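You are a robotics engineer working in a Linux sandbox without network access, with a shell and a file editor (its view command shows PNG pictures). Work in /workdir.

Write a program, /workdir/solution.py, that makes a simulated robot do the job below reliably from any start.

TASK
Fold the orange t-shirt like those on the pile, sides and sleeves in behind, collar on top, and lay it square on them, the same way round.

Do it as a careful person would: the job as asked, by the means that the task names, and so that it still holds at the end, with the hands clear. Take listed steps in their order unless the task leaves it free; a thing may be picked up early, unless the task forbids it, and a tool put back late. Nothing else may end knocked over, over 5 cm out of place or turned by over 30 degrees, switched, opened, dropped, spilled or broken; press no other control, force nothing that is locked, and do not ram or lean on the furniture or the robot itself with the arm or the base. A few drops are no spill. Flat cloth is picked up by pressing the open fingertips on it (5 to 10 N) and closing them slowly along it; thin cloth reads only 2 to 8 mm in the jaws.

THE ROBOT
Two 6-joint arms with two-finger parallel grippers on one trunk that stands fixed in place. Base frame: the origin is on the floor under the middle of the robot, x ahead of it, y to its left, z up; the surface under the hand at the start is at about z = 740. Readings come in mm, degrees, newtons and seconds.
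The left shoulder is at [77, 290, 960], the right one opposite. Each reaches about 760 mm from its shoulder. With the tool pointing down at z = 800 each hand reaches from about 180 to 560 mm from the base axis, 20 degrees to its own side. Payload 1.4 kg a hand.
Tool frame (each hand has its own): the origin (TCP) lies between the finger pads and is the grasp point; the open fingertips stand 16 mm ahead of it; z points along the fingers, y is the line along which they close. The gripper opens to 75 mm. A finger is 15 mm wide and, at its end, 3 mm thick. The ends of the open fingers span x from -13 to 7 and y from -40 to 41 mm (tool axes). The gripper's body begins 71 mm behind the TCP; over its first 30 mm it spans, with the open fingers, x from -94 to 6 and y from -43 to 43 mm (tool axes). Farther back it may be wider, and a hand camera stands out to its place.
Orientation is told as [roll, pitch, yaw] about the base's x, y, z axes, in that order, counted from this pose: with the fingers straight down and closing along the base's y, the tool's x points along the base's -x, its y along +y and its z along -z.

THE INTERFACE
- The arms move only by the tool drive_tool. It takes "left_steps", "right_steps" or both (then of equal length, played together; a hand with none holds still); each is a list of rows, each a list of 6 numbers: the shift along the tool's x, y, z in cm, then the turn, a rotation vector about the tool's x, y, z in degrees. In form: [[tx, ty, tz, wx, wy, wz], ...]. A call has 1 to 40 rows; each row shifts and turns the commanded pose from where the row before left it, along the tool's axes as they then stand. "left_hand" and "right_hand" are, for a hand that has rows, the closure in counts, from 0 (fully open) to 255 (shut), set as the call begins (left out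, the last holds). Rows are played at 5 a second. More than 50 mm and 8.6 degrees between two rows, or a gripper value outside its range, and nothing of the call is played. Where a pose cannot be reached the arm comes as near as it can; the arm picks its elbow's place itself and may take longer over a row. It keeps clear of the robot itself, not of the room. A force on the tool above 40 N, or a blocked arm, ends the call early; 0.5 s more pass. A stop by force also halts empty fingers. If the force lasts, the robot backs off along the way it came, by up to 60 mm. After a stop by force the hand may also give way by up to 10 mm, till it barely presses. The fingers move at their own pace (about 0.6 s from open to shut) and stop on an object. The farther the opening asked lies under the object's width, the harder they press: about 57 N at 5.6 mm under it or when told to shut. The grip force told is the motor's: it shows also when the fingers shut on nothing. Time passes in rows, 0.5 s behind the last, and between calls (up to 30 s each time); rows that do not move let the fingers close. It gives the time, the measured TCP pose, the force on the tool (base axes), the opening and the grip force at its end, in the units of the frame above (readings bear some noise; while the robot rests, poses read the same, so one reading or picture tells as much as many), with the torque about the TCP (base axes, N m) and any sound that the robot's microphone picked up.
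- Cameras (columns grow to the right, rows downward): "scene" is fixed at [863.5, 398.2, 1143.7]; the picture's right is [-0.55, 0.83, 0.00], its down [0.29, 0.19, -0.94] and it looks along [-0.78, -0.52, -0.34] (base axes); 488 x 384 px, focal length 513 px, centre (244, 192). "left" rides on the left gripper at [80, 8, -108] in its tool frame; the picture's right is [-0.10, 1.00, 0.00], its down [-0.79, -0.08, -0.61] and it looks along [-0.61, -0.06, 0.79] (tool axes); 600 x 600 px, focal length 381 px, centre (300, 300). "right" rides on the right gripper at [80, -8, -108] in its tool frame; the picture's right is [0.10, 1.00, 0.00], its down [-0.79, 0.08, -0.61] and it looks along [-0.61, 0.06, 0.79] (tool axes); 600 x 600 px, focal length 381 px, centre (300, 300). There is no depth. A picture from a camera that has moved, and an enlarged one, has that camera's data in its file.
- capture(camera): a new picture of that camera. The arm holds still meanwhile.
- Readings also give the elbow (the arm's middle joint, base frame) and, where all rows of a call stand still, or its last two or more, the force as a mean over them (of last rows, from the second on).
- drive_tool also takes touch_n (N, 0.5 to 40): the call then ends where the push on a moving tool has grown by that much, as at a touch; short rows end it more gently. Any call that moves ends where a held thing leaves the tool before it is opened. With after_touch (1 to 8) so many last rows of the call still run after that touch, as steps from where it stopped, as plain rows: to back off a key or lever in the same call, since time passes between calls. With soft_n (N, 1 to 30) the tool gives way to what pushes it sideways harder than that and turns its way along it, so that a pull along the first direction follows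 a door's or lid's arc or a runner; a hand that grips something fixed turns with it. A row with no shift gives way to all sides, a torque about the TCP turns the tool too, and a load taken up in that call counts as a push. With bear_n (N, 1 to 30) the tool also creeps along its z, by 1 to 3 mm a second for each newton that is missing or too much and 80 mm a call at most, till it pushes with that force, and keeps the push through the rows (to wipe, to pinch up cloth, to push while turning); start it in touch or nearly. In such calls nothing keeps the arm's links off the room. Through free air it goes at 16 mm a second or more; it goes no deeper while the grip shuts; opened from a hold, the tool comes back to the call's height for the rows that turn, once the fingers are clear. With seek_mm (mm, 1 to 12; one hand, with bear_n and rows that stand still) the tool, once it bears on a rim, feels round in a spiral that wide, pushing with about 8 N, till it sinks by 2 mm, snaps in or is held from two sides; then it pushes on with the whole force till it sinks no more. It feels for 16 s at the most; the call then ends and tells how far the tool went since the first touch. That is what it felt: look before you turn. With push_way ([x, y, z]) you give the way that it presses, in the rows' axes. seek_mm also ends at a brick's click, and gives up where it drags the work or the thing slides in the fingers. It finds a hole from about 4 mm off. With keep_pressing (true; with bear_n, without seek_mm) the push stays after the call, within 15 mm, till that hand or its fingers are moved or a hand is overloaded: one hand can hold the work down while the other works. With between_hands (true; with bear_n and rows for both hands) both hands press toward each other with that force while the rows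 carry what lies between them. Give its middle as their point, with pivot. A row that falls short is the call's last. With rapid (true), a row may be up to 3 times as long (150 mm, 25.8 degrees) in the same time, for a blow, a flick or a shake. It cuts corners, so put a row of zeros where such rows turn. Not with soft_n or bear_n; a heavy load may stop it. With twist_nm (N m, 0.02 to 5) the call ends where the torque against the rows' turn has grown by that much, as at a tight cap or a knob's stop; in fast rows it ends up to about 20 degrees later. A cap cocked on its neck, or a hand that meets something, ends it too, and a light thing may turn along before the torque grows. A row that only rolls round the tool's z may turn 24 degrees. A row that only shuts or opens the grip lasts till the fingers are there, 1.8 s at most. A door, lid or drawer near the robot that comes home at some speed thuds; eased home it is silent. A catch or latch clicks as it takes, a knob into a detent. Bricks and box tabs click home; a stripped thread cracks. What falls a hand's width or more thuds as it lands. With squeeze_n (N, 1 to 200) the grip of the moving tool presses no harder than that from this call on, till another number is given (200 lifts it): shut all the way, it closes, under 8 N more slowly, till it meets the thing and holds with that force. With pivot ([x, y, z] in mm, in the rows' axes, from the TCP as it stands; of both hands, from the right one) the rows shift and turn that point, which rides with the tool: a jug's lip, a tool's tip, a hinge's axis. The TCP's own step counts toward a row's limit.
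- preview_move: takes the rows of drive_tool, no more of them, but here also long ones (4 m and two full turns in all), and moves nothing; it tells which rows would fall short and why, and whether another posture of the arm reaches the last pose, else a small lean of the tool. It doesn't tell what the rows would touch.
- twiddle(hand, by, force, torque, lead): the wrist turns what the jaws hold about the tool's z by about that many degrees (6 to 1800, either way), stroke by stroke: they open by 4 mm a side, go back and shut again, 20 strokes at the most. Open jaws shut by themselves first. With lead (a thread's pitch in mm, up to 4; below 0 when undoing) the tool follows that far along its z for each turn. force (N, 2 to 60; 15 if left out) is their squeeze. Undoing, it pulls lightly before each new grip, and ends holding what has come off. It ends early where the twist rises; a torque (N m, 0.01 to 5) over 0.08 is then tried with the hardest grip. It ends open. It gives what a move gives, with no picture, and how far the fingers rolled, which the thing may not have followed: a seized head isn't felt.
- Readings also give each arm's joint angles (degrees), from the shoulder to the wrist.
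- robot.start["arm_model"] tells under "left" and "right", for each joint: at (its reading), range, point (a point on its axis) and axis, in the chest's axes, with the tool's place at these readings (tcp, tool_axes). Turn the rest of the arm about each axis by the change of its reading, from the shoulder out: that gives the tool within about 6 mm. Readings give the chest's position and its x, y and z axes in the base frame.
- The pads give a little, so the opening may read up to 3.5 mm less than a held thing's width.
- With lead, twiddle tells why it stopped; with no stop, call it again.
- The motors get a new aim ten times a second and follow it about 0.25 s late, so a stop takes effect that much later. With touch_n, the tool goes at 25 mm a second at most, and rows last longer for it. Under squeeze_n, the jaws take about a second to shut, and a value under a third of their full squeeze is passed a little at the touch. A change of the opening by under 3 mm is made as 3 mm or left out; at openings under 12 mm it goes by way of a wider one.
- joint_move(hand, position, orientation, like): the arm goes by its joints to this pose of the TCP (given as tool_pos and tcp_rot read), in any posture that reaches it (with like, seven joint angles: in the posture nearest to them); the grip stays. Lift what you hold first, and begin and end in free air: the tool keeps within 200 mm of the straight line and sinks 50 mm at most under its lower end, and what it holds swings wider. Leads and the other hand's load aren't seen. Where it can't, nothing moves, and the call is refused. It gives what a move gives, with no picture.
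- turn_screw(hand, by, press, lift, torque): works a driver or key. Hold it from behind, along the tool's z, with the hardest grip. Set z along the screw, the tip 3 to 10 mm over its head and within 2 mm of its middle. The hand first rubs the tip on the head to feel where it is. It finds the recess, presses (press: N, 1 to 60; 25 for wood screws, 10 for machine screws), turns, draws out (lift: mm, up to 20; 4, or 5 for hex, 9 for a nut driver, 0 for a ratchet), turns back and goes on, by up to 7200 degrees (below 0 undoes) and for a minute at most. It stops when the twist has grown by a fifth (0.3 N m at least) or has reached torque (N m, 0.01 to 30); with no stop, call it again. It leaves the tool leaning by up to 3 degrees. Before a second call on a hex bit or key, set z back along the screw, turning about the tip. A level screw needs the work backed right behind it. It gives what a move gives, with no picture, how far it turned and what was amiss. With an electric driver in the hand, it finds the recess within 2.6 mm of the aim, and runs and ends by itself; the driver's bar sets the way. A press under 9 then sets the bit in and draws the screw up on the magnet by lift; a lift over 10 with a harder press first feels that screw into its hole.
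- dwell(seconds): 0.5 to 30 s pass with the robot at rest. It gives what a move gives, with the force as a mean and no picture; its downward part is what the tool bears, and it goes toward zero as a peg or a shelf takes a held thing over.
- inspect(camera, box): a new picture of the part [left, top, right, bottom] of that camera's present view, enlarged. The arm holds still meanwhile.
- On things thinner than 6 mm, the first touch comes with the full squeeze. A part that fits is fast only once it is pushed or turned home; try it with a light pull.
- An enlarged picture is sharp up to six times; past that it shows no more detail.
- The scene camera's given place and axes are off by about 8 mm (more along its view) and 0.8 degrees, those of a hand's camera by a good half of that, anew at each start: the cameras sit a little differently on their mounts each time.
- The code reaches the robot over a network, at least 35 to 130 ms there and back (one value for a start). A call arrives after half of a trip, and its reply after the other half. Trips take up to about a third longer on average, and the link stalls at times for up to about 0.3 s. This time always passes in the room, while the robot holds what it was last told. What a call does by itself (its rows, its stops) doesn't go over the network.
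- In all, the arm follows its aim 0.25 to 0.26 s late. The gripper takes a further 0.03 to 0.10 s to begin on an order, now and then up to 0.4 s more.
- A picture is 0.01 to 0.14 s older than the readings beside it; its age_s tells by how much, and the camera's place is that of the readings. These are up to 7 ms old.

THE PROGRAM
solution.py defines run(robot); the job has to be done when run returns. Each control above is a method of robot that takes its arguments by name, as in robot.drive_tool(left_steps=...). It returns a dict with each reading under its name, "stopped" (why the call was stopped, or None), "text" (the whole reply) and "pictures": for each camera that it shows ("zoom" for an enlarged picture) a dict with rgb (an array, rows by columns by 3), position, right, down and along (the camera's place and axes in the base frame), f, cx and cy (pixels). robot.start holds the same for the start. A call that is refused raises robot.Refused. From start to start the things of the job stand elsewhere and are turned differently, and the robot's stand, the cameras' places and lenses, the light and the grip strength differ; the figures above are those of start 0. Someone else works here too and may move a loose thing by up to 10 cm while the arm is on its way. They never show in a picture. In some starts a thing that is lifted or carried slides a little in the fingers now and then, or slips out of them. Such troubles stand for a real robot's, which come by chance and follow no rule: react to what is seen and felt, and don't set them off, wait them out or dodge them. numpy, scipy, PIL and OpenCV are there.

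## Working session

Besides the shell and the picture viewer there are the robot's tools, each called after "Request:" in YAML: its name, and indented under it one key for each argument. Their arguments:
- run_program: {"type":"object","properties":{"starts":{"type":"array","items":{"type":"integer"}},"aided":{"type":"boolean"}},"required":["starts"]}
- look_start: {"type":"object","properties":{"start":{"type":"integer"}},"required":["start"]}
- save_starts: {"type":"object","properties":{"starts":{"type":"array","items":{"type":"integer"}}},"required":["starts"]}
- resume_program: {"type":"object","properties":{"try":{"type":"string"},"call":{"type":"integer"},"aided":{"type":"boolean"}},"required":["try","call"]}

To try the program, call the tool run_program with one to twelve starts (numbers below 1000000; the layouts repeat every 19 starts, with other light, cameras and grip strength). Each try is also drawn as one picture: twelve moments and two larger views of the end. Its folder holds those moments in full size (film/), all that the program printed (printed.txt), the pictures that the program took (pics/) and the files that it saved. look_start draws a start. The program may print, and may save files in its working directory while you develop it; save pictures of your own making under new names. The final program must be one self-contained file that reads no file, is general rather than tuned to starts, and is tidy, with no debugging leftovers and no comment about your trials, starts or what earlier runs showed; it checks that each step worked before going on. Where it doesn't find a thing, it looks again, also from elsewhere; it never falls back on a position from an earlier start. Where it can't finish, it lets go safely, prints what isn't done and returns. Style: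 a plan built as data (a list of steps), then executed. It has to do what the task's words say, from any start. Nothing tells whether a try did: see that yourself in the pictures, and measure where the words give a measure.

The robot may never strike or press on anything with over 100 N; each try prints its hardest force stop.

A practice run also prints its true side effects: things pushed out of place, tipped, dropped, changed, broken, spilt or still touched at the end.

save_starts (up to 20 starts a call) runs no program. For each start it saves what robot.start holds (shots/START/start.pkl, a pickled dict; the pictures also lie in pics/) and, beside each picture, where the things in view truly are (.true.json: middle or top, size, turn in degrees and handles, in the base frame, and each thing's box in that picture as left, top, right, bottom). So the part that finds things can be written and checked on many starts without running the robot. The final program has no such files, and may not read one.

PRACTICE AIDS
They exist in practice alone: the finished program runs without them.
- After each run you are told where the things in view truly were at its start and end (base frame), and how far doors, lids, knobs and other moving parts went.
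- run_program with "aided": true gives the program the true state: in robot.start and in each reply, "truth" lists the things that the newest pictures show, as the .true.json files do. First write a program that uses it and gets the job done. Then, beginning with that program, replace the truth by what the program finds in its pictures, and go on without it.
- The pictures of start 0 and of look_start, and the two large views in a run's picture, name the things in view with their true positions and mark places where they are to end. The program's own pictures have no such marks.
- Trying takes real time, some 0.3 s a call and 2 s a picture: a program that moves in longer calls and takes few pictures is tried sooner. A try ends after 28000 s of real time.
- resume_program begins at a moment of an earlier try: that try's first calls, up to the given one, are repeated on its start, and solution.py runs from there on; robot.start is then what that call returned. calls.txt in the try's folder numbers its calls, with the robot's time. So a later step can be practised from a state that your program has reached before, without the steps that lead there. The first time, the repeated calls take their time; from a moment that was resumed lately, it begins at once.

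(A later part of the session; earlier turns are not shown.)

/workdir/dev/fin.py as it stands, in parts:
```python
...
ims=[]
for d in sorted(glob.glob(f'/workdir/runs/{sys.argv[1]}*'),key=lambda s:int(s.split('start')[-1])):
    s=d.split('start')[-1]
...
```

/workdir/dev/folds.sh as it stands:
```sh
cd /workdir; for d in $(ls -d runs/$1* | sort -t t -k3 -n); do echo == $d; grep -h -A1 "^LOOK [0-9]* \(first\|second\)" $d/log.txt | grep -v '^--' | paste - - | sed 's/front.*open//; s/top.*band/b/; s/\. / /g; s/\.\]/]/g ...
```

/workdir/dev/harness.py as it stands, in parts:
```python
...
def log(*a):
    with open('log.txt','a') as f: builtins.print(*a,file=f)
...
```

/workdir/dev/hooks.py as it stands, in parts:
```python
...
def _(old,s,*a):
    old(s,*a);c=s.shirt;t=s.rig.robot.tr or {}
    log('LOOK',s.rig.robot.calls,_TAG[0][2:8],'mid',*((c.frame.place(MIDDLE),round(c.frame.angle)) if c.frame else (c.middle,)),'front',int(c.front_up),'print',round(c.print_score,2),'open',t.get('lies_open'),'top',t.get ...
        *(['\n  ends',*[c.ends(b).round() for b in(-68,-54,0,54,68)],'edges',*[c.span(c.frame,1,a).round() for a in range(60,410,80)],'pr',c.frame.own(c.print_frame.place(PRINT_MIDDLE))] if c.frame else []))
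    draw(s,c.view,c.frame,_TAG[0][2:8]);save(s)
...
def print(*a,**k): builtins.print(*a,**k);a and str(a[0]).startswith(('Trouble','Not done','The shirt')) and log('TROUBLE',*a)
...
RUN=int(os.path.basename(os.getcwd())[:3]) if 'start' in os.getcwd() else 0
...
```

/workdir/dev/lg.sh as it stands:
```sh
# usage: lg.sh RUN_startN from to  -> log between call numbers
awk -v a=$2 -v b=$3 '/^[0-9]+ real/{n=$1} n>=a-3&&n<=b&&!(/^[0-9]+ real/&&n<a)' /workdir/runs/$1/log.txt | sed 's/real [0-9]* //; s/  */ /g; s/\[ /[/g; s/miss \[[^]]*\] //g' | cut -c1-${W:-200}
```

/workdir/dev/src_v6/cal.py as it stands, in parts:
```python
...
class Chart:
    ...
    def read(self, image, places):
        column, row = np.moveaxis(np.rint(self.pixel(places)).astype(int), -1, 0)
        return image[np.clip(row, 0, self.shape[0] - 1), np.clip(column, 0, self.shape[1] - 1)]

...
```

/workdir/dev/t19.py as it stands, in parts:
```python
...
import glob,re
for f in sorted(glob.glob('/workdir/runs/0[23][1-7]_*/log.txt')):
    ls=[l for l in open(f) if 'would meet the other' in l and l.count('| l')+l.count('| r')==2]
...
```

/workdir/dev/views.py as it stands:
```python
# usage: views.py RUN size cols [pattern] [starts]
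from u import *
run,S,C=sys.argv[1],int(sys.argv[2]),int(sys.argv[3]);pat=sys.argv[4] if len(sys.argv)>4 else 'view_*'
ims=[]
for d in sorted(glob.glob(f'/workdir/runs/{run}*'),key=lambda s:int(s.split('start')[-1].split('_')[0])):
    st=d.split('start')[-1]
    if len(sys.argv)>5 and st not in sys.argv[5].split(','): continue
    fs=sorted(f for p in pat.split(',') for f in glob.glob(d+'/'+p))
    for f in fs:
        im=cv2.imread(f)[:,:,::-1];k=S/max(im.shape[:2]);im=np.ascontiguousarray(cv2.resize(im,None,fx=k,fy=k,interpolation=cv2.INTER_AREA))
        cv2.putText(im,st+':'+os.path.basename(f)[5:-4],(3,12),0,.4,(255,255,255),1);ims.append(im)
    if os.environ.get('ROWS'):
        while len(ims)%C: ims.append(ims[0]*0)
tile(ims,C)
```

```bash
cd /workdir; sh dev/folds.sh 034 | cut -c1-190; cd dev; ROWS=1 python3 views.py 034 130 15 'view_*spread*,view_*first*,view_*second*,view_*final*,view_0[1-9]*find*,view_1*find*'
```

```text
== runs/034_start1007
75 first_ [470 119.4] 16 0.72 b 1 	 ends [18 432] [13 434] [7 434] [-1 437] [4 439] edges [-165 80] [-219 83] [-146 84] [-140 84] [-140 83] pr [154 5.4]
86 second [474.6 111.5] 14 0.52 b 1 	 ends [12 432] [1 431] [7 426] [11 423] [11 421] edges [-82 85] [-87 84] [-85 88] [-84 87] [-89 85] pr [150.6 -8.9]
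PACKET True rise 34 [3.3 -9.1] -8.0 out 22 collar/right [5.4 21 ] fold/left [3.8 21.7]
TROUBLE Trouble: a move was cut short: stopped in row 4 (right hand): the force on the tool passed its limit at 40 N (the readings are from after the stop); the commanded pose is now the mea
PICKED [6.2, 5.9]
PICKED [4.0]
== runs/034_start1008
128 first_ [493.2 166.4] 16 0.72 b 1 	 ends [13 429] [6 429] [15 429] [2 433] [8 432] edges [-171 82] [-218 84] [-152 84] [-151 83] [-143 85] pr [149.1 2.5]
139 second [488.1 152.7] 13 0.5 b 1 	 ends [4 431] [-3 429] [11 426] [-1 426] [10 423] edges [-82 82] [-82 82] [-81 84] [-80 83] [-86 85] pr [143.5 -4.7]
PACKET True rise 45 [-8.8 -9.5] -2.5 out 19 collar/right [12.1 18.5] fold/left [3.1 18 ]
PICKED [5.8, 5.0]
== runs/034_start1009
103 first_ [474.4 145.5] 9 0.68 b 0 	 ends [19 420] [13 418] [23 404] [13 391] [18 259] edges [-175 97] [-229 81] [-158 75] [-155 61] [-155 53] pr [154.8 2.8]
== runs/034_start1010
60 first_ [475.3 139.8] 17 0.75 b 1 	 ends [12 431] [8 431] [16 432] [6 434] [9 434] edges [-191 81] [-226 84] [-161 88] [-158 92] [-160 97] pr [140.6 -2.8]
71 second [482.5 134.9] 15 0.48 b 1 	 ends [-1 423] [0 422] [18 422] [11 423] [12 420] edges [-83 86] [-84 78] [-78 81] [-80 82] [-86 85] pr [138.3 -15.9]
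PACKET True rise 31 [-22.5 -11.5] 5.5 out 19 collar/right [15.1 7.1] fold/left [4.5 18.9]
PICKED [6.2, 5.6]
PICKED [3.4]
== runs/034_start1011
140 first_ [493 195.2] 4 0.61 b 0 	 ends [21 406] [15 408] [12 397] [20 196] [24 141] edges [-161 87] [-226 67] [-156 48] [-202 27] [-133 10] pr [164.6 -10.2]
== runs/034_start1013
81 first_ [464.9 141.8] 15 0.73 b 1 	 ends [15 428] [9 430] [14 431] [-1 434] [27 432] edges [-180 87] [-225 82] [-154 83] [-151 85] [-152 87] pr [155.7 -2.2]
92 second [469 133.9] 14 0.5 b 1 	 ends [3 428] [1 427] [12 424] [6 422] [25 420] edges [-87 91] [-87 85] [-84 85] [-85 82] [-84 83] pr [145.2 -12.7]
PACKET False rise 35 [20.7 -25.2] -19.0 out 30 collar/right [-7.5 30.4] fold/left [23 -0.1]
PICKED [6.5, 7.6]
PICKED [5.2]
== runs/034_start1016
73 first_ [494.4 135.7] 16 0.73 b 1 	 ends [11 432] [6 432] [14 435] [-4 434] [1 430] edges [-187 87] [-220 83] [-156 83] [-155 84] [-153 85] pr [150.9 2.4]
84 second [489.1 124.5] 15 0.48 b 1 	 ends [-3 426] [-4 427] [12 426] [3 426] [5 424] edges [-78 82] [-83 80] [-82 82] [-81 84] [-86 83] pr [144.4 -8.6]
PACKET True rise 31 [-22.1 2.7] 0.5 out 25 collar/right [23.9 21.2] fold/left [8.8 24.9]
PICKED [6.3, 6.3]
== runs/034_start1017
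91 first_ [437.8 148.3] 7 0.64 b 0 	 ends [20 429] [16 430] [12 426] [7 393] [10 181] edges [-163 83] [-209 76] [-155 56] [-157 33] [-156 56] pr [162.1 -5.8]
137 first_ [483.3 116.3] 19 0.72 b 1 	 ends [14 433] [7 435] [10 437] [1 441] [8 438] edges [-167 85] [-222 84] [-152 83] [-150 81] [-147 80] pr [156.2 -2.1]
== runs/034_start1019
84 first_ [467.4 133.3] 15 0.71 b 1 	 ends [8 430] [3 431] [18 434] [-1 436] [0 437] edges [-175 86] [-227 84] [-140 85] [-137 85] [-137 87] pr [137.6 3.3]
95 second [473.2 122.7] 13 0.49 b 1 	 ends [1 427] [-1 426] [17 422] [3 423] [5 422] edges [-81 83] [-84 80] [-82 84] [-83 84] [-90 89] pr [131.3 -3 ]
PACKET True rise 36 [-20.1 -8.6] -6.5 out 19 collar/right [14.8 19.3] fold/left [4.6 18.6]
PICKED [6.2, 5.4]
PICKED [4.0]
== runs/034_start1023
69 first_ [494.6 160.7] 8 0.64 b 0 	 ends [23 410] [17 419] [7 432] [5 300] [8 233] edges [-153 84] [-210 81] [-144 69] [-182 54] [-124 35] pr [158.8 10.4]
112 first_ [504.4 148.2] 16 0.72 b 1 	 ends [14 424] [1 427] [8 434] [-9 434] [-7 432] edges [-159 84] [-228 85] [-139 86] [-158 88] [-174 87] pr [151 6]
123 second [498 146.4] 15 0.47 b 1 	 ends [3 428] [0 433] [11 427] [4 423] [9 420] edges [-82 82] [-75 82] [-75 80] [-83 78] [-81 81] pr [147.1 -1.3]
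PACKET True rise 37 [8.2 22.5] 11.5 out 19 collar/right [3 12.9] fold/left [13.6 19.2]
PICKED [7.3, 6.0]
== runs/034_start1024
78 first_ [464.2 147.5] 14 0.71 b 1 	 ends [17 421] [11 423] [22 428] [0 434] [8 432] edges [-166 76] [-223 81] [-151 86] [-151 83] [-153 84] pr [144.8 -9.8]
89 second [467.7 134.9] 12 0.49 b 0 	 ends [7 422] [5 423] [20 423] [9 421] [10 419] edges [-80 81] [-82 81] [-87 88] [-84 81] [-83 82] pr [142.4 -21.8]
== runs/034_start1025
68 first_ [501.1 142.3] 15 0.72 b 1 	 ends [16 427] [10 427] [17 430] [-2 428] [0 424] edges [-174 83] [-220 81] [-154 82] [-152 84] [-157 90] pr [144.9 -3.5]
79 second [506.9 136 ] 13 0.46 b 1 	 ends [10 424] [4 425] [16 421] [3 425] [9 422] edges [-75 77] [-77 78] [-79 83] [-78 77] [-77 81] pr [141.9 -7.5]
PACKET True rise 36 [-18.7 -8.8] -1.5 out 27 collar/right [17.7 4.5] fold/left [3.8 27.1]
PICKED [5.4, 6.2]
PICKED [3.5]
```

View /workdir/pics/a.png

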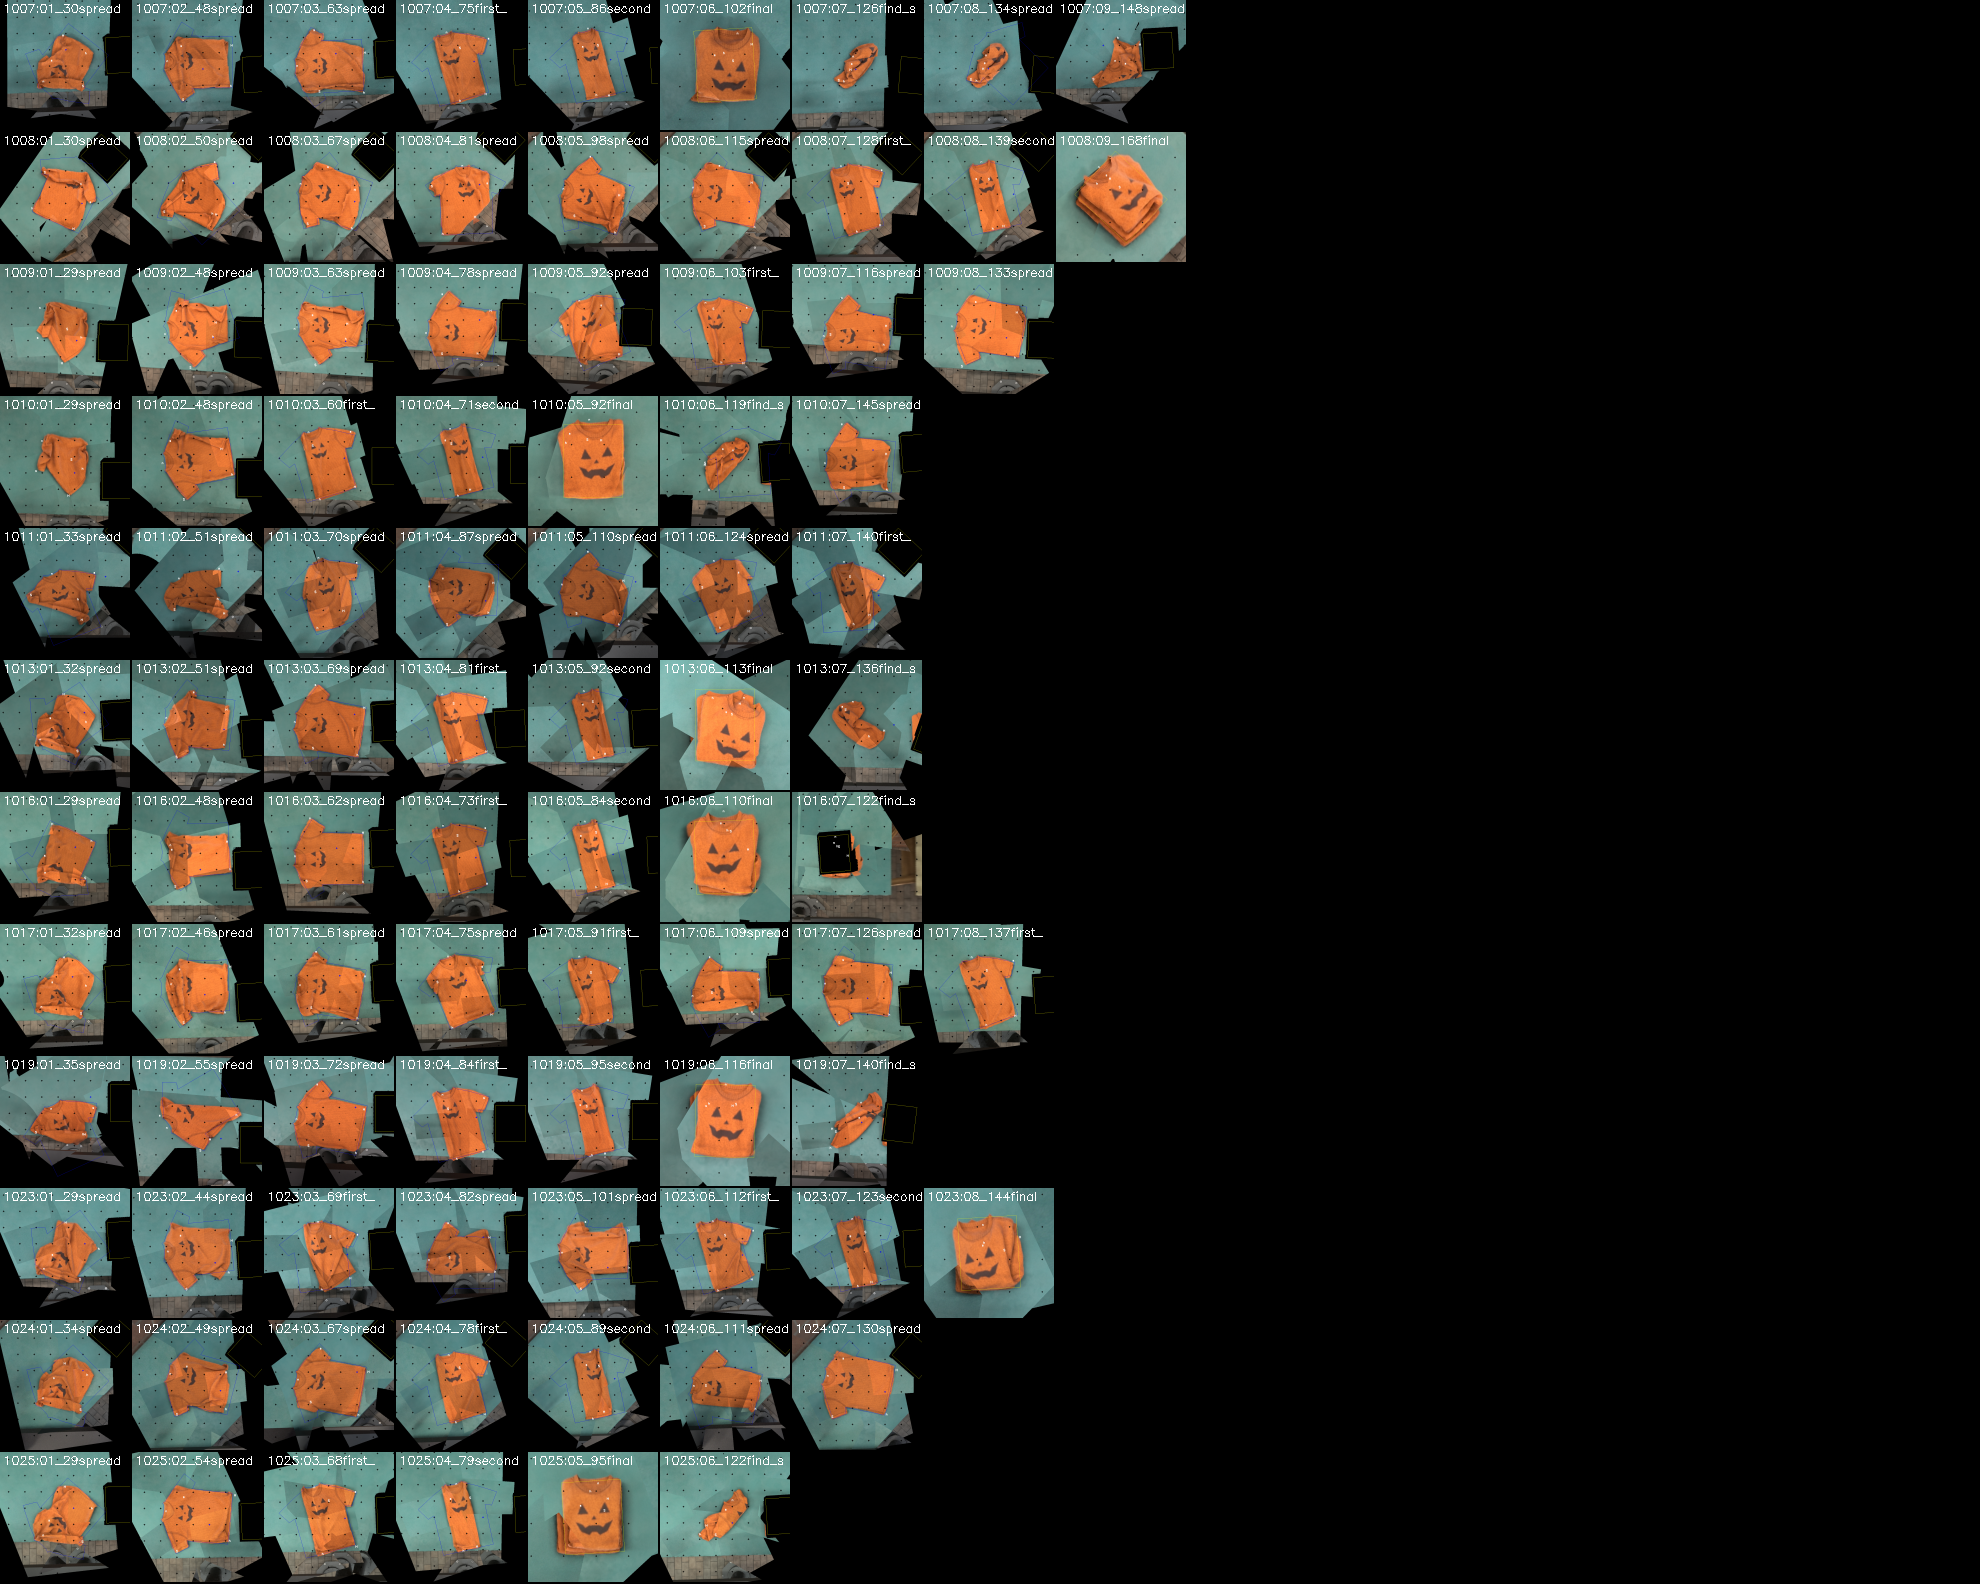

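```bash
cd /workdir; cat > dev/pk.py <<'E'
# usage: pk.py RUN -> true packet corners in the pile's frame
import sys,glob,re,numpy as np
P={0:(463,-353,1),5:(463,-353,1),7:(463,-353,1),8:(463,-353,1),1:(789,-134,46),4:(789,-134,46),2:(513,-203,1),3:(463,-253,1),6:(463,-203,1),12:(463,-203,1),13:(463,-203,1),9:(513,-303,1),18:(513,-303,1),10:(463,-303,1),14:(463,-303,1),11:(148,-577,-44),15:(612,113,46),16:(513,-253,1),17:(718,-205,46)}
for d in sorted(glob.glob(f'/workdir/runs/{sys.argv[1]}*')):
    s=int(d.split('start')[-1]);x,y,a=P[s%19];a=np.radians(a);R=np.array([[np.cos(a),np.sin(a)],[-np.sin(a),np.cos(a)]]);f=lambda p:np.round((np.array(p)[...,:2]-[x,y])@R.T).astype(int)
    pk=''
    for l in open(d+'/log.txt'):
        if l.startswith('PACKET'): pk=re.sub(r' +',' ',l[7:].strip())
        if l.startswith('FINAL {'):
            t=eval(l[6:]);c=f(t['corners']);c=c[np.argsort(np.arctan2(c[:,1],c[:,0]))]
            print(d[14:17],s,'corners',*[f'{u},{v}' for u,v in c],'neck',*f(t['neck']),'mid',*f(t['centre']),'top',int(t['top_z']),'open',t['lies_open'],'|',pk[:int(sys.argv[2]) if len(sys.argv)>2 else 45])
E
python3 dev/pk.py '03[1-4]'; cd dev; ROWS= python3 views.py 034 400 4 'view_*final*'
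```

```text
031 44 corners -119,-93 78,-127 91,99 -100,96 neck 111 -17 mid -16 -9 top 818 open 0.33 | False rise 30 [-18.7 -2.6] -4.0 out 33 collar
031 50 corners -112,-91 81,-107 107,83 -107,97 neck 113 -6 mid -15 -7 top 823 open 0.33 | False rise 27 [-13. 3.8] -7.5 out 33 collar/r
031 56 corners -106,-83 95,-101 109,71 -92,101 neck 113 -2 mid -12 -2 top 822 open 0.3 | True rise 30 [-14.3 -5.6] -2.0 out 22 collar/
031 58 corners -118,-50 69,-36 46,125 -132,62 neck 74 70 mid -41 26 top 849 open 0.23 | False rise 55 [-5.8 3.4] 13.5 out 35 collar/r
031 61 corners -135,-53 73,-59 67,115 -148,85 neck 80 18 mid -46 23 top 827 open 0.27 | False rise 43 [5.2 4. ] 0.5 out 34 collar/rig
032 44 corners -124,-92 86,-108 94,99 -108,95 neck 109 -19 mid -21 -3 top 825 open 0.32 | True rise 34 [-18.5 -1.2] -3.0 out 25 collar/
033 50 corners -111,-92 103,-84 111,79 -106,99 neck 115 -5 mid -13 -5 top 821 open 0.32 | True rise 32 [-16.5 3.7] -4.5 out 25 collar/r
034 1007 corners -117,-80 72,-105 95,67 -94,95 neck 101 -26 mid -18 -6 top 820 open 0.28 | True rise 34 [ 3.3 -9.1] -8.0 out 22 collar/r
034 1008 corners -106,-77 72,-113 100,78 -93,74 neck 106 -10 mid -9 -7 top 828 open 0.26 | True rise 45 [-8.8 -9.5] -2.5 out 19 collar/r
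034 1010 corners -112,-76 119,-88 82,106 -118,85 neck 114 -3 mid -12 3 top 818 open 0.3 | True rise 31 [-22.5 -11.5] 5.5 out 19 collar/
034 1013 corners -137,-86 40,-126 82,59 -111,83 neck 69 -63 mid -31 -14 top 826 open 0.27 | False rise 35 [ 20.7 -25.2] -19.0 out 30 coll
034 1016 corners -116,-80 112,-91 99,111 -89,92 neck 125 3 mid -5 -3 top 820 open 0.32 | True rise 31 [-22.1 2.7] 0.5 out 25 collar/ri
034 1019 corners -110,-74 87,-105 113,67 -100,97 neck 109 -19 mid -12 -1 top 821 open 0.28 | True rise 36 [-20.1 -8.6] -6.5 out 19 collar/
034 1023 corners -100,-87 84,-74 74,111 -119,75 neck 94 34 mid -25 3 top 824 open 0.29 | True rise 37 [ 8.2 22.5] 11.5 out 19 collar/r
034 1025 corners -107,-79 102,-91 106,82 -93,83 neck 111 -5 mid -8 -3 top 817 open 0.26 | True rise 36 [-18.7 -8.8] -1.5 out 27 collar/
```

View /workdir/pics/a.png

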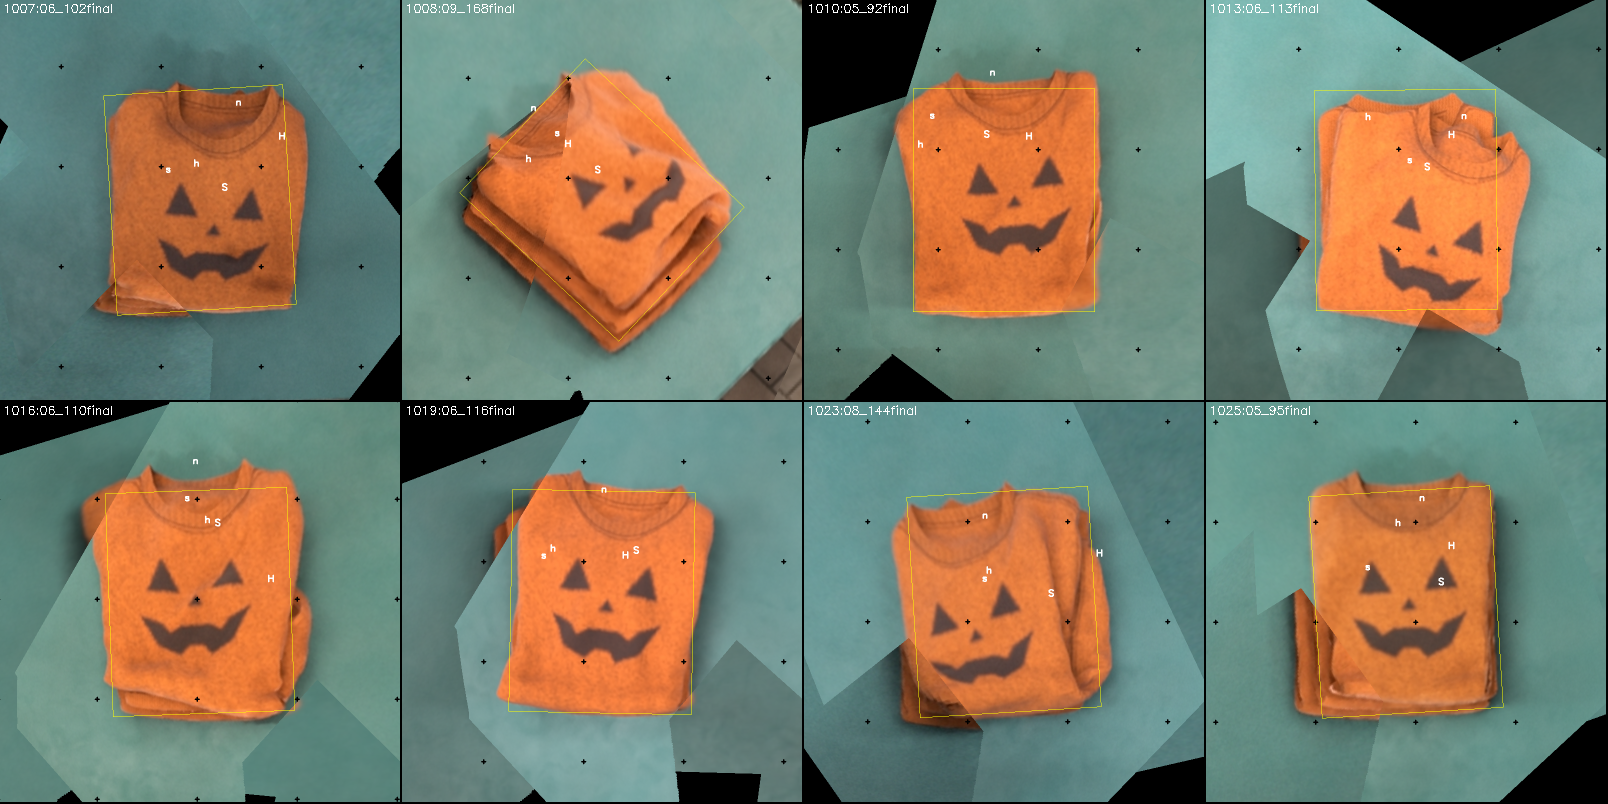

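```bash
cd /workdir; cat > dev/blk.py <<'E'
# usage: blk.py RUN step [starts] -> compact account of each such step
import re,glob,sys
for d in sorted(glob.glob(f'/workdir/runs/{sys.argv[1]}*')):
    s=d.split('start')[-1]
    if len(sys.argv)>3 and s not in sys.argv[3].split(','): continue
    for blk in open(d+'/log.txt').read().split('## ')[1:]:
        if not blk.startswith('  '+sys.argv[2]): continue
        rows=[[list(map(int,x.split())) for x in re.findall(r'\[([^\]]*)\]',l)] for l in blk.split('\n') if l.startswith('    [')]
        lk=re.search(r'LOOK (\d+).*open ([\d.]+) top ([\d.]+).*band (\d)',blk) or re.search(r'PACKET (.*) out',blk);c=re.search(r'CARRY cost (\S+) (.*)',blk)
        print(s,*(lk.groups() if lk else ''),'cost',c and c.group(1),c and ('both' if "'left', 'right'" in c.group(2) else c.group(2)[7]+' first'),'|',*re.findall(r'PINCH (.*)',blk),*[t[:40] for t in re.findall(r'TROUBLE Trouble: (.*)',blk)])
        for i in range(len(rows[0]) if rows else 0): print('    ',*rows[0][i][:2],'>',*[r for r in rows if len(r)>i][-1][i][:2],' '.join(f'{r[i][3]}/{r[i][4]}' for r in rows if len(r)>i))
E
python3 dev/blk.py 034 and_lay; python3 dev/blk.py 034 first; W=220 sh dev/lg.sh 034_start1013 96 110 | grep -v "^ \["; W=220 sh dev/lg.sh 034_start1023 127 141 | grep -v "^ \["
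```

```text
1007 True rise 34 [ 3.3 -9.1] -8.0 cost 24.5 both | 68 l6.2 r5.9
     457 160 > 375 -289 -76/44 -76/55 -76/67 -59/86 -58/86 -84/75 -89/62 -87/55
     482 62 > 382 -399 104/44 104/55 89/55 48/55 48/55 63/55 78/38 78/38
1008 True rise 45 [-8.8 -9.5] -2.5 cost 57.1 both | 68 l5.1 r3.7 75.0 l5.8 r4.2 75.0 r5.0
     467 209 > 677 -155 -77/44 -77/55 -62/55 -39/96 -43/95 -48/96 -43/95 -39/96 -33/86 -38/86 -58/75
     494 96 > 764 -236 103/44 103/55 88/67 32/106 36/107 33/107 36/107 32/106 40/86 43/75 46/62
1010 True rise 31 [-22.5 -11.5] 5.5 cost 24.3 r first | 68 r5.6 68 l6.2
     452 173 > 362 -217 -75/44 -75/55 -75/67 -75/80 -75/80 -75/67 -90/55 -90/44
     474 89 > 362 -314 -75/-30 -75/-45 -75/-62 -120/-45 -120/-45 -105/-45 -90/-30 -90/-30
1013 False rise 35 [ 20.7 -25.2] -19.0 cost 20.1 both | 68 l6.5 r5.0 75.0 r7.6
     447 179 > 360 -155 -76/44 -76/55 -76/67 -73/75 -72/75 -78/62 -89/55 -89/44
     470 85 > 361 -262 104/44 104/44 104/67 60/55 60/55 76/55 90/44 90/44
1016 True rise 31 [-22.1   2.7] 0.5 cost 27.3 r first | 68 r4.8 75.0 r6.3 68 l6.3
     464 166 > 408 -255 -75/44 -75/55 -75/67 -68/86 -67/86 -73/67 -85/62 -88/55
     487 77 > 411 -357 -75/-30 -75/-45 -75/-62 -118/-62 -118/-62 -103/-30 -88/-30 -88/-30
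1019 True rise 36 [-20.1  -8.6] -6.5 cost 21.9 r first | 68 r5.4 68 l6.2
     445 165 > 372 -165 -77/44 -77/55 -77/67 -76/80 -73/75 -91/67 -91/55 -91/44
     466 74 > 370 -269 -77/-30 -77/-45 -77/-62 -121/-45 -121/-45 -106/-45 -91/-30 -91/-30
1023 True rise 37 [ 8.2 22.5] 11.5 cost 23.9 both | 68 l5.2 r6.0 75.0 l7.3
     473 198 > 429 -183 -90/44 -75/55 -75/67 -64/75 -64/75 -71/67 -86/55 -86/44
     500 94 > 436 -300 90/44 90/55 90/67 49/67 49/67 64/55 93/38 94/44
1025 True rise 36 [-18.7  -8.8] -1.5 cost 23.5 both | 68 l5.4 r6.2
     478 189 > 429 -235 -77/44 -77/55 -77/67 -63/86 -62/86 -72/67 -83/62 -86/55
     503 80 > 437 -356 103/44 103/55 88/55 48/67 48/67 64/55 78/44 94/31
1007 75 0.72 772.0 1 cost 15.3 both | 44 l4.0 r3.1
     343 213 > 634 234 92/8 77/16 32/44 -30/95 -30/95 0/55 0/38 15/31
     354 -152 > 245 129 92/0 92/0 47/44 15/31 15/24 15/0 -15/-30 -15/-30
1008 128 0.72 765.0 1 cost 16.6 both | 44 l3.2 r3.5
     497 329 > 662 282 79/8 64/24 49/67 -20/96 -20/96 16/62 16/44 16/38
     427 -27 > 274 171 79/8 79/16 64/55 31/31 31/24 31/16 46/16 61/24
1009 103 0.68 775.0 0 cost 12.6 both | 44 l3.5 r3.0
     592 178 > 661 256 24/24 24/38 13/75 -22/96 -21/96 2/62 2/44 2/38
     304 53 > 275 139 24/8 24/8 24/31 2/31 2/24 2/0 2/0 -13/-15
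1010 60 0.75 773.0 1 cost 18.6 both | 44 l3.4 r3.1
     469 233 > 640 258 100/16 85/24 40/55 -22/96 -21/96 2/55 2/38 17/31
     530 -121 > 255 141 100/16 70/31 55/67 32/31 17/24 17/8 2/0 -28/-30
1011 140 0.61 777.0 0 cost 25.5 both | 44 l3.8 r2.4 56 r3.5
     576 281 > 661 285 24/24 24/31 24/67 -20/96 -19/96 -6/62 2/44 17/38
     247 137 > 275 170 84/8 54/8 39/38 2/31 2/24 2/8 2/8 -28/-15
1013 81 0.73 775.0 1 cost 15.3 both | 44 l3.4 r4.0
     375 340 > 632 252 80/0 80/8 35/38 -30/96 -29/95 1/55 16/44 16/31
     315 -14 > 244 141 80/0 80/8 65/44 1/31 1/24 1/0 -14/-15 -14/-30
1016 73 0.73 777.0 1 cost 15.3 both | 44 l3.3 r4.4
     355 220 > 651 254 90/8 90/8 30/38 -22/96 -22/96 1/62 1/44 1/38
     357 -140 > 265 140 90/0 75/8 45/44 16/31 16/24 16/8 1/0 -14/-15
1017 91 0.64 783.0 0 cost 19.0 both | 44 l4.3 r2.4 56 r3.5
     586 166 > 632 241 22/24 7/31 7/67 -24/96 -23/96 1/55 16/38 16/24
     251 31 > 245 131 67/0 22/-15 37/31 1/31 1/24 16/0 -14/-30 -14/-30
1017 137 0.72 774.0 1 cost 15.4 both | 44 l4.6 r3.5
     506 242 > 634 236 85/16 70/24 40/67 -24/96 -23/96 0/55 0/38 15/31
     472 -117 > 244 131 85/8 70/24 40/55 15/31 15/24 15/0 -15/-30 -15/-30
1019 84 0.71 763.0 1 cost 14.9 both | 44 l3.4 r3.2
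     367 357 > 631 254 77/0 77/0 32/31 -29/95 -29/95 16/55 16/38 16/24
     283 -9 > 244 141 77/0 77/0 62/38 1/31 1/24 1/0 -14/-30 -14/-30
1023 69 0.64 771.0 0 cost 18.5 both | 44 l4.4 r2.1 56 r2.3 68 r3.6
     497 270 > 664 255 95/16 80/24 35/55 -22/96 -22/96 -8/62 0/44 0/38
     528 -68 > 275 151 95/24 80/38 50/67 30/31 15/24 15/8 0/0 -15/-15
1023 112 0.72 773.0 1 cost 17.5 both | 44 l3.4 r4.4
     505 259 > 660 268 91/16 76/24 46/67 -20/96 -20/96 3/62 2/44 17/44
     511 -99 > 275 150 91/8 76/24 31/55 32/31 32/24 32/8 32/8 62/16
1024 78 0.71 768.0 1 cost 14.8 both | 44 l3.4 r3.4
     377 365 > 634 244 79/0 79/8 34/38 -31/96 -30/95 0/55 0/38 15/31
     305 6 > 245 140 79/0 79/8 64/44 0/31 0/24 0/0 -15/-15 -15/-30
1025 68 0.72 771.0 1 cost 16.8 both | 44 l3.2 r3.5
     504 260 > 664 255 83/16 68/24 38/67 -22/96 -22/96 -8/62 0/44 0/38
     461 -100 > 275 150 83/0 68/16 53/55 30/31 15/24 15/8 0/0 -15/-15
CARRY cost 20.1 [(1, ('left', 'right'))]
96 sim 215.5 | l28 [444 179 792 -75 54] F [-0.2 -1.5 1.3] w 68.0 | r28 [462 70 798 104 44] F [-3. -1.6 0.7] w 68.0
97 sim 216.5 | l2 [445 180 761 -75 44] F [-1.1 -0.2 0.9] w 68.0 | r2 [463 71 768 104 44] F [1.2 0.4 0.6] w 68.0
98 sim 217.9 | l4 [446 182 744 -75 44] F [-1.8 1.9 8.4] w 68.0 | r4 [471 80 744 104 44] F [-1.8 -2.9 8.1] w 68.0
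99 sim 220.6 | l1 [448 179 744 -76 45] F [-1.2 0.5 7.8] w 6.6 | r1 [473 84 744 104 46] F [-0.2 -0.8 6.4] w 5.0
100 sim 221.6 | l2 [447 176 751 -76 45] F [0.1 0.3 1.2] w 6.5 | r2 [461 75 750 104 45] F [3.7 1.8 -0.4] w 5.0
PINCH 68 l6.5 r5.0
101 sim 222.6 | r1 [460 75 749 105 45] F [0.9 0.4 -0.1] w 24.0
102 sim 223.4 | r1 [456 71 759 104 45] F [0.1 0.2 -1.1] w 74.5
103 sim 224.8 | r4 [473 81 745 105 45] F [-2. -2.1 5.7] w 74.5
104 sim 227.2 | r1 [475 84 745 105 45] F [-0.5 -0.4 5.2] w 7.6
105 sim 228.2 | r2 [462 76 753 105 45] F [4.2 1.6 -0.8] w 7.6
PINCH 75.0 r7.6
PICKED [6.5, 7.6]
106 sim 230.9 | l10 [443 179 1000 -76 66] F [0.4 -2.1 -0.9] w 6.5 | r10 [461 71 1004 105 67] F [3.5 2.8 -0.1] w 7.6
107 sim 234.3 | l14 [544 -159 1028 -73 75] F [-4.6 1.7 -0.6] w 6.5 | r14 [536 -269 1034 61 55] F [3.2 -0.2 2. ] w 7.3
108 sim 237.0 | l10 [365 -158 801 -89 45] F [-0.8 1.7 1.9] w 6.5 | r10 [350 -271 803 90 45] F [2.5 0.1 -0.3] w 7.3
109 sim 242.6 | l1 [363 -156 799 -89 44] F [-0.8 0.8 0.7] w 24.4 | r1 [350 -272 803 91 45] F [0.5 0.3 -0.4] w 24.4
110 sim 243.7 | l2 [364 -153 844 -89 43] F [0.1 0.7 -1.4] w 24.4 | r2 [351 -276 858 90 44] F [0.1 -0.6 -0.3] w 24.4
CARRY cost 23.9 [(1, ('left', 'right'))]
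127 sim 286.0 | l28 [473 199 795 -90 44] F [1.2 1. 0.4] w 68.1 | r28 [500 93 794 90 44] F [0.7 0.8 -0.2] w 67.6
128 sim 286.8 | l1 [473 199 765 -90 44] F [-0.1 -0.3 1.3] w 68.1 | r1 [499 93 768 90 44] F [1.9 1.3 0.7] w 67.6
129 sim 288.2 | l4 [473 201 740 -91 44] F [-0.6 1.8 7.2] w 67.9 | r4 [500 93 742 90 45] F [-2.3 -1.7 8.1] w 67.6
130 sim 290.8 | l1 [480 199 740 -91 46] F [-0.5 0.1 6.5] w 5.2 | r1 [501 97 742 91 47] F [-1.7 -1.1 7.2] w 6.2
131 sim 291.8 | l2 [477 196 749 -91 45] F [2.7 -0.3 -1.4] w 5.2 | r2 [499 97 746 90 45] F [0.6 0.2 -1. ] w 6.0
PINCH 68 l5.2 r6.0
132 sim 292.8 | l1 [474 197 748 -91 45] F [1.2 0.3 -0.6] w 24.2
133 sim 293.6 | l1 [469 198 759 -91 44] F [0.9 0.6 -0.9] w 74.9
134 sim 295.0 | l4 [477 202 740 -91 44] F [-2.5 0.6 6.2] w 74.9
135 sim 300.6 | l1 [484 201 740 -91 45] F [-0.6 -0.4 4.9] w 7.3
136 sim 301.6 | l2 [475 196 747 -91 45] F [2. 0. -0.6] w 7.3
PINCH 75.0 l7.3
PICKED [7.3, 6.0]
137 sim 304.3 | l10 [469 200 999 -76 67] F [-2. -2. -2.] w 7.0 | r10 [499 93 997 90 67] F [1.4 1.6 0.1] w 6.0
138 sim 307.9 | l15 [609 -174 1034 -65 75] F [2.6 -2.6 0.7] w 7.0 | r15 [619 -281 1026 49 67] F [2.5 -0.1 0.1] w 6.0
139 sim 311.0 | l12 [433 -186 805 -87 44] F [-2.3 3.2 0.1] w 7.0 | r12 [437 -299 800 93 44] F [1.9 -0.1 -0.3] w 5.7
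140 sim 312.0 | l1 [434 -186 805 -87 44] F [-1. 0.8 0.2] w 23.9 | r1 [435 -299 799 93 44] F [0.5 -0.1 0.2] w 23.7
141 sim 313.0 | l2 [430 -180 845 -87 43] F [-2.4 2.6 -0.8] w 23.9 | r2 [438 -301 856 93 38] F [-0.3 1.4 -0.8] w 23.7
```

```bash
cd /workdir; W=260 sh dev/lg.sh 034_start1007 126 131; grep -h "^PILE" runs/034*/log.txt; python3 dev/blk.py 034 spread | grep -v "^     " | cut -c1-110; cd dev; python3 views.py 034 400 4 'view_07*,view_08*' 1007
```

```text
LOOK 126 find_s mid [528. -7.7] front 1 print 0.61 open 0.24 top 810.0 held [] band 0
## spread real 2040
CARRY cost 4.6 [(1, ('left', 'right'))]
 [417 87 740 47 0] [629 -113 740 47 38]
 [417 87 890 47 8] [629 -113 890 47 44]
 [430 191 1205 0 55] [430 -81 1205 15 55]
127 sim 253.7 | l19 [415 86 798 47 0] F [-1.8 0.5 1.1] w 37.5 | r19 [626 -113 797 47 38] F [-3.7 -0.6 0.7] w 38.1
128 sim 254.6 | l1 [416 87 767 47 0] F [-1. -1.3 0.8] w 37.5 | r1 [629 -112 767 47 38] F [0.5 -0.5 0.5] w 38.1
129 sim 256.0 stopped in row 4 (right hand): the force on the tool passed its limit at 40 N (the reading | l4 [416 86 744 46 0] F [0.6 -0.3 1.7] w 37.5 | r4 [621 -115 740 47 37] F [-0.2 0.1 1.5] w 38.1 stops so far: 1, the hardest at 40 N stopped in row 4 (rig
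TROUBLE Trouble: a move was cut short: stopped in row 4 (right hand): the force on the tool passed its limit at 40 N (the readings are from after the stop); the commanded pose is now the measured one
130 sim 256.9 | l1 [417 86 744 46 0] F [0.1 -0.2 1.2] w 34.7 | r1 [621 -116 740 47 37] F [-0.5 -0.3 0.2] w 35.0 stops so far: 1, the hardest at 40 N
131 sim 257.9 | l2 [413 88 788 46 0] F [-0.7 0.1 -1.7] w 34.4 | r2 [617 -116 781 47 37] F [-0.7 -0.1 -1. ] w 35.0 stops so far: 1, the hardest at 40 N
PILE [ 468.4 -336.4] 3.5 [  4.  224.  -89.3  89.7] 778.5 table 740.3 WORK [470. 110.] 16.0
PILE [ 782.2 -136.5] 47.0 [  1.5 222.5 -92.7  93. ] 774.8 table 740.4 WORK [500. 150.] 16.0
PILE [ 489.1 -225.6] -2.0 [  3.5 226.  -91.7  89.3] 773.6 table 737.3 WORK [500. 120.] 16.0
PILE [ 452.1 -262.2] 0.0 [  2.  225.5 -91.7  93. ] 775.8 table 740.8 WORK [480. 120.] 16.0
PILE [ 773.7 -139.3] 47.0 [  5.  224.5 -91.   91.7] 774.9 table 739.9 WORK [500. 150.] 16.0
PILE [ 449.9 -205. ] 3.5 [  3.  226.  -92.3  92.7] 771.9 table 740.0 WORK [470. 120.] 16.0
PILE [ 498.5 -304.3] 2.0 [  2.  226.5 -92.   91.7] 775.7 table 740.7 WORK [490. 120.] 16.0
PILE [ 458.7 -296.9] 3.5 [  2. 225. -92.  92.] 776.1 table 741.1 WORK [470. 110.] 16.0
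PILE [ 462.9 -212.4] 0.0 [  2.  226.5 -92.3  92.7] 774.6 table 739.6 WORK [470. 120.] 16.0
PILE [ 523.4 -235.5] 3.5 [  2.  225.  -91.   92.3] 773.6 table 737.8 WORK [500. 130.] 16.0
PILE [ 722.  -186.3] 48.5 [  4.  224.5 -91.   90.3] 773.4 table 738.1 WORK [470. 120.] 16.0
PILE [ 522.  -289.4] 2.0 [  3.5 225.5 -90.3  92.3] 775.3 table 738.8 WORK [500. 130.] 16.0
1007 30 0.57 784.0 0 cost 4.0 both | 38 l3.1 r3.7
1007 48 0.8 775.0 0 cost 4.9 both | 38 l2.8 r2.8
1007 63 0.85 770.0 1 cost 3.0 both | 38 l3.1 r2.5
1007 134 0.25 801.0 0 cost 4.6 both | a move was cut short: stopped in row 4 (
1007 148 0.36 805.0 0 cost 4.1 both | 38 l4.0 r4.0
1008 30 0.67 788.0 0 cost 17.4 both | 38 l3.2 r4.2
1008 50 0.69 777.0 0 cost 30.9 both | 38 l3.0 r3.2
1008 67 0.79 770.0 0 cost 5.2 both | 38 l2.9 r2.7
1008 81 0.75 768.0 0 cost 7.0 both | 38 l3.4 r3.4
1008 98 0.81 772.0 0 cost 12.5 both | 38 l3.0 r3.0
1008 115 0.9 770.0 1 cost 4.1 both | 38 l2.7 r4.2
1009 29 0.52 793.0 0 cost 4.8 both | 38 l3.5 r4.0
1009 48 0.69 781.0 0 cost 4.0 both | 38 l3.2 r1.8 50 r3.8
1009 63 0.69 772.0 0 cost 5.4 both | 38 l3.0 r4.0
1009 78 0.83 766.0 0 cost 3.0 both | 38 l3.0 r3.0
1009 92 0.79 767.0 1 cost 6.1 both | 38 l3.2 r3.2
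1009 116 0.68 774.0 0 cost 8.0 both | 38 l4.8 r4.0
1009 133 0.91 765.0 1 cost 3.0 both | 38 l3.0 r2.5
1010 29 0.53 781.0 0 cost 4.5 both | 38 l3.6 r3.6
1010 48 0.81 781.0 1 cost 3.8 both | 38 l3.9 r3.1
1010 145 0.8 776.0 0 cost 12.6 both | 38 l2.8 r2.2 50 r2.2 62 r3.1
1011 33 0.58 783.0 0 cost 19.8 both | 38 l2.6 r4.5
1011 51 0.53 788.0 0 cost 5.7 both | 38 l2.9 r6.7
1011 70 0.76 773.0 0 cost 4.2 both | 38 l2.4 r2.1 50 l2.9 r2.9
1011 87 0.75 776.0 0 cost 10.2 both | 38 l3.0 r3.5
1011 110 0.81 773.0 0 cost 3.0 both | 38 l2.9 r2.2 50 r2.9
1011 124 0.8 771.0 1 cost 6.1 both | 38 l3.0 r3.0
1013 32 0.61 785.0 0 cost 4.8 both | 38 l3.3 r2.7
1013 51 0.76 784.0 0 cost 5.0 both | 38 l3.4 r1.6 50 r2.5
1013 69 0.88 765.0 1 cost 3.0 both | 38 l2.9 r2.9
1016 29 0.62 780.0 0 cost 3.2 both | 38 l3.0 r3.0
1016 48 0.67 779.0 0 cost 6.5 both | 38 l3.7 r2.2 50 r3.0
1016 62 0.92 761.0 1 cost 2.9 both | 38 l2.6 r3.0
1016 cost None None |
1017 32 0.62 781.0 0 cost 3.6 both | 38 l2.7 r3.2
1017 46 0.77 782.0 0 cost 4.8 both | 38 l3.0 r2.7
1017 61 0.83 778.0 0 cost 3.0 both | 38 l3.2 r3.2
1017 75 0.81 775.0 1 cost 7.5 both | 38 l3.5 r2.7
1017 109 0.69 782.0 1 cost 8.7 both | 38 l2.4 r6.5 50 l2.7
1017 126 0.9 775.0 1 cost 2.8 both | 38 l2.7 r3.0
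1019 35 0.51 774.0 0 cost 28.6 both | 38 l3.6 r3.6
1019 55 0.56 772.0 0 cost 6.2 both | 38 l3.2 r3.2
1019 72 0.86 770.0 1 cost 6.5 both | 38 l2.8 r2.8
1023 29 0.61 792.0 0 cost 4.3 both | 38 l2.6 r3.4
1023 44 0.79 774.0 1 cost 4.9 both | 38 l3.4 r2.6
1023 82 0.69 775.0 1 cost 9.6 both | 38 l3.4 r3.1
1023 101 0.83 766.0 1 cost 3.0 both | 38 l3.1 r1.8 50 r4.2
1024 34 0.56 782.0 0 cost 4.8 both | 38 l2.1 r5.7 50 l3.9
1024 49 0.75 781.0 0 cost 4.7 both | 38 l3.1 r3.1
1024 67 0.89 766.0 1 cost 3.2 both | 38 l3.4 r3.1
1024 111 0.72 774.0 0 cost 8.9 both | 38 l2.3 r3.1 50 l3.1
1024 130 0.92 761.0 1 cost 3.1 both | 38 l3.1 r2.1 50 r3.6
1025 29 0.65 781.0 0 cost 3.3 both | 38 l2.7 r2.7
1025 54 0.89 771.0 1 cost 5.6 both | 38 l3.0 r1.9 50 r2.4 62 r2.4
```

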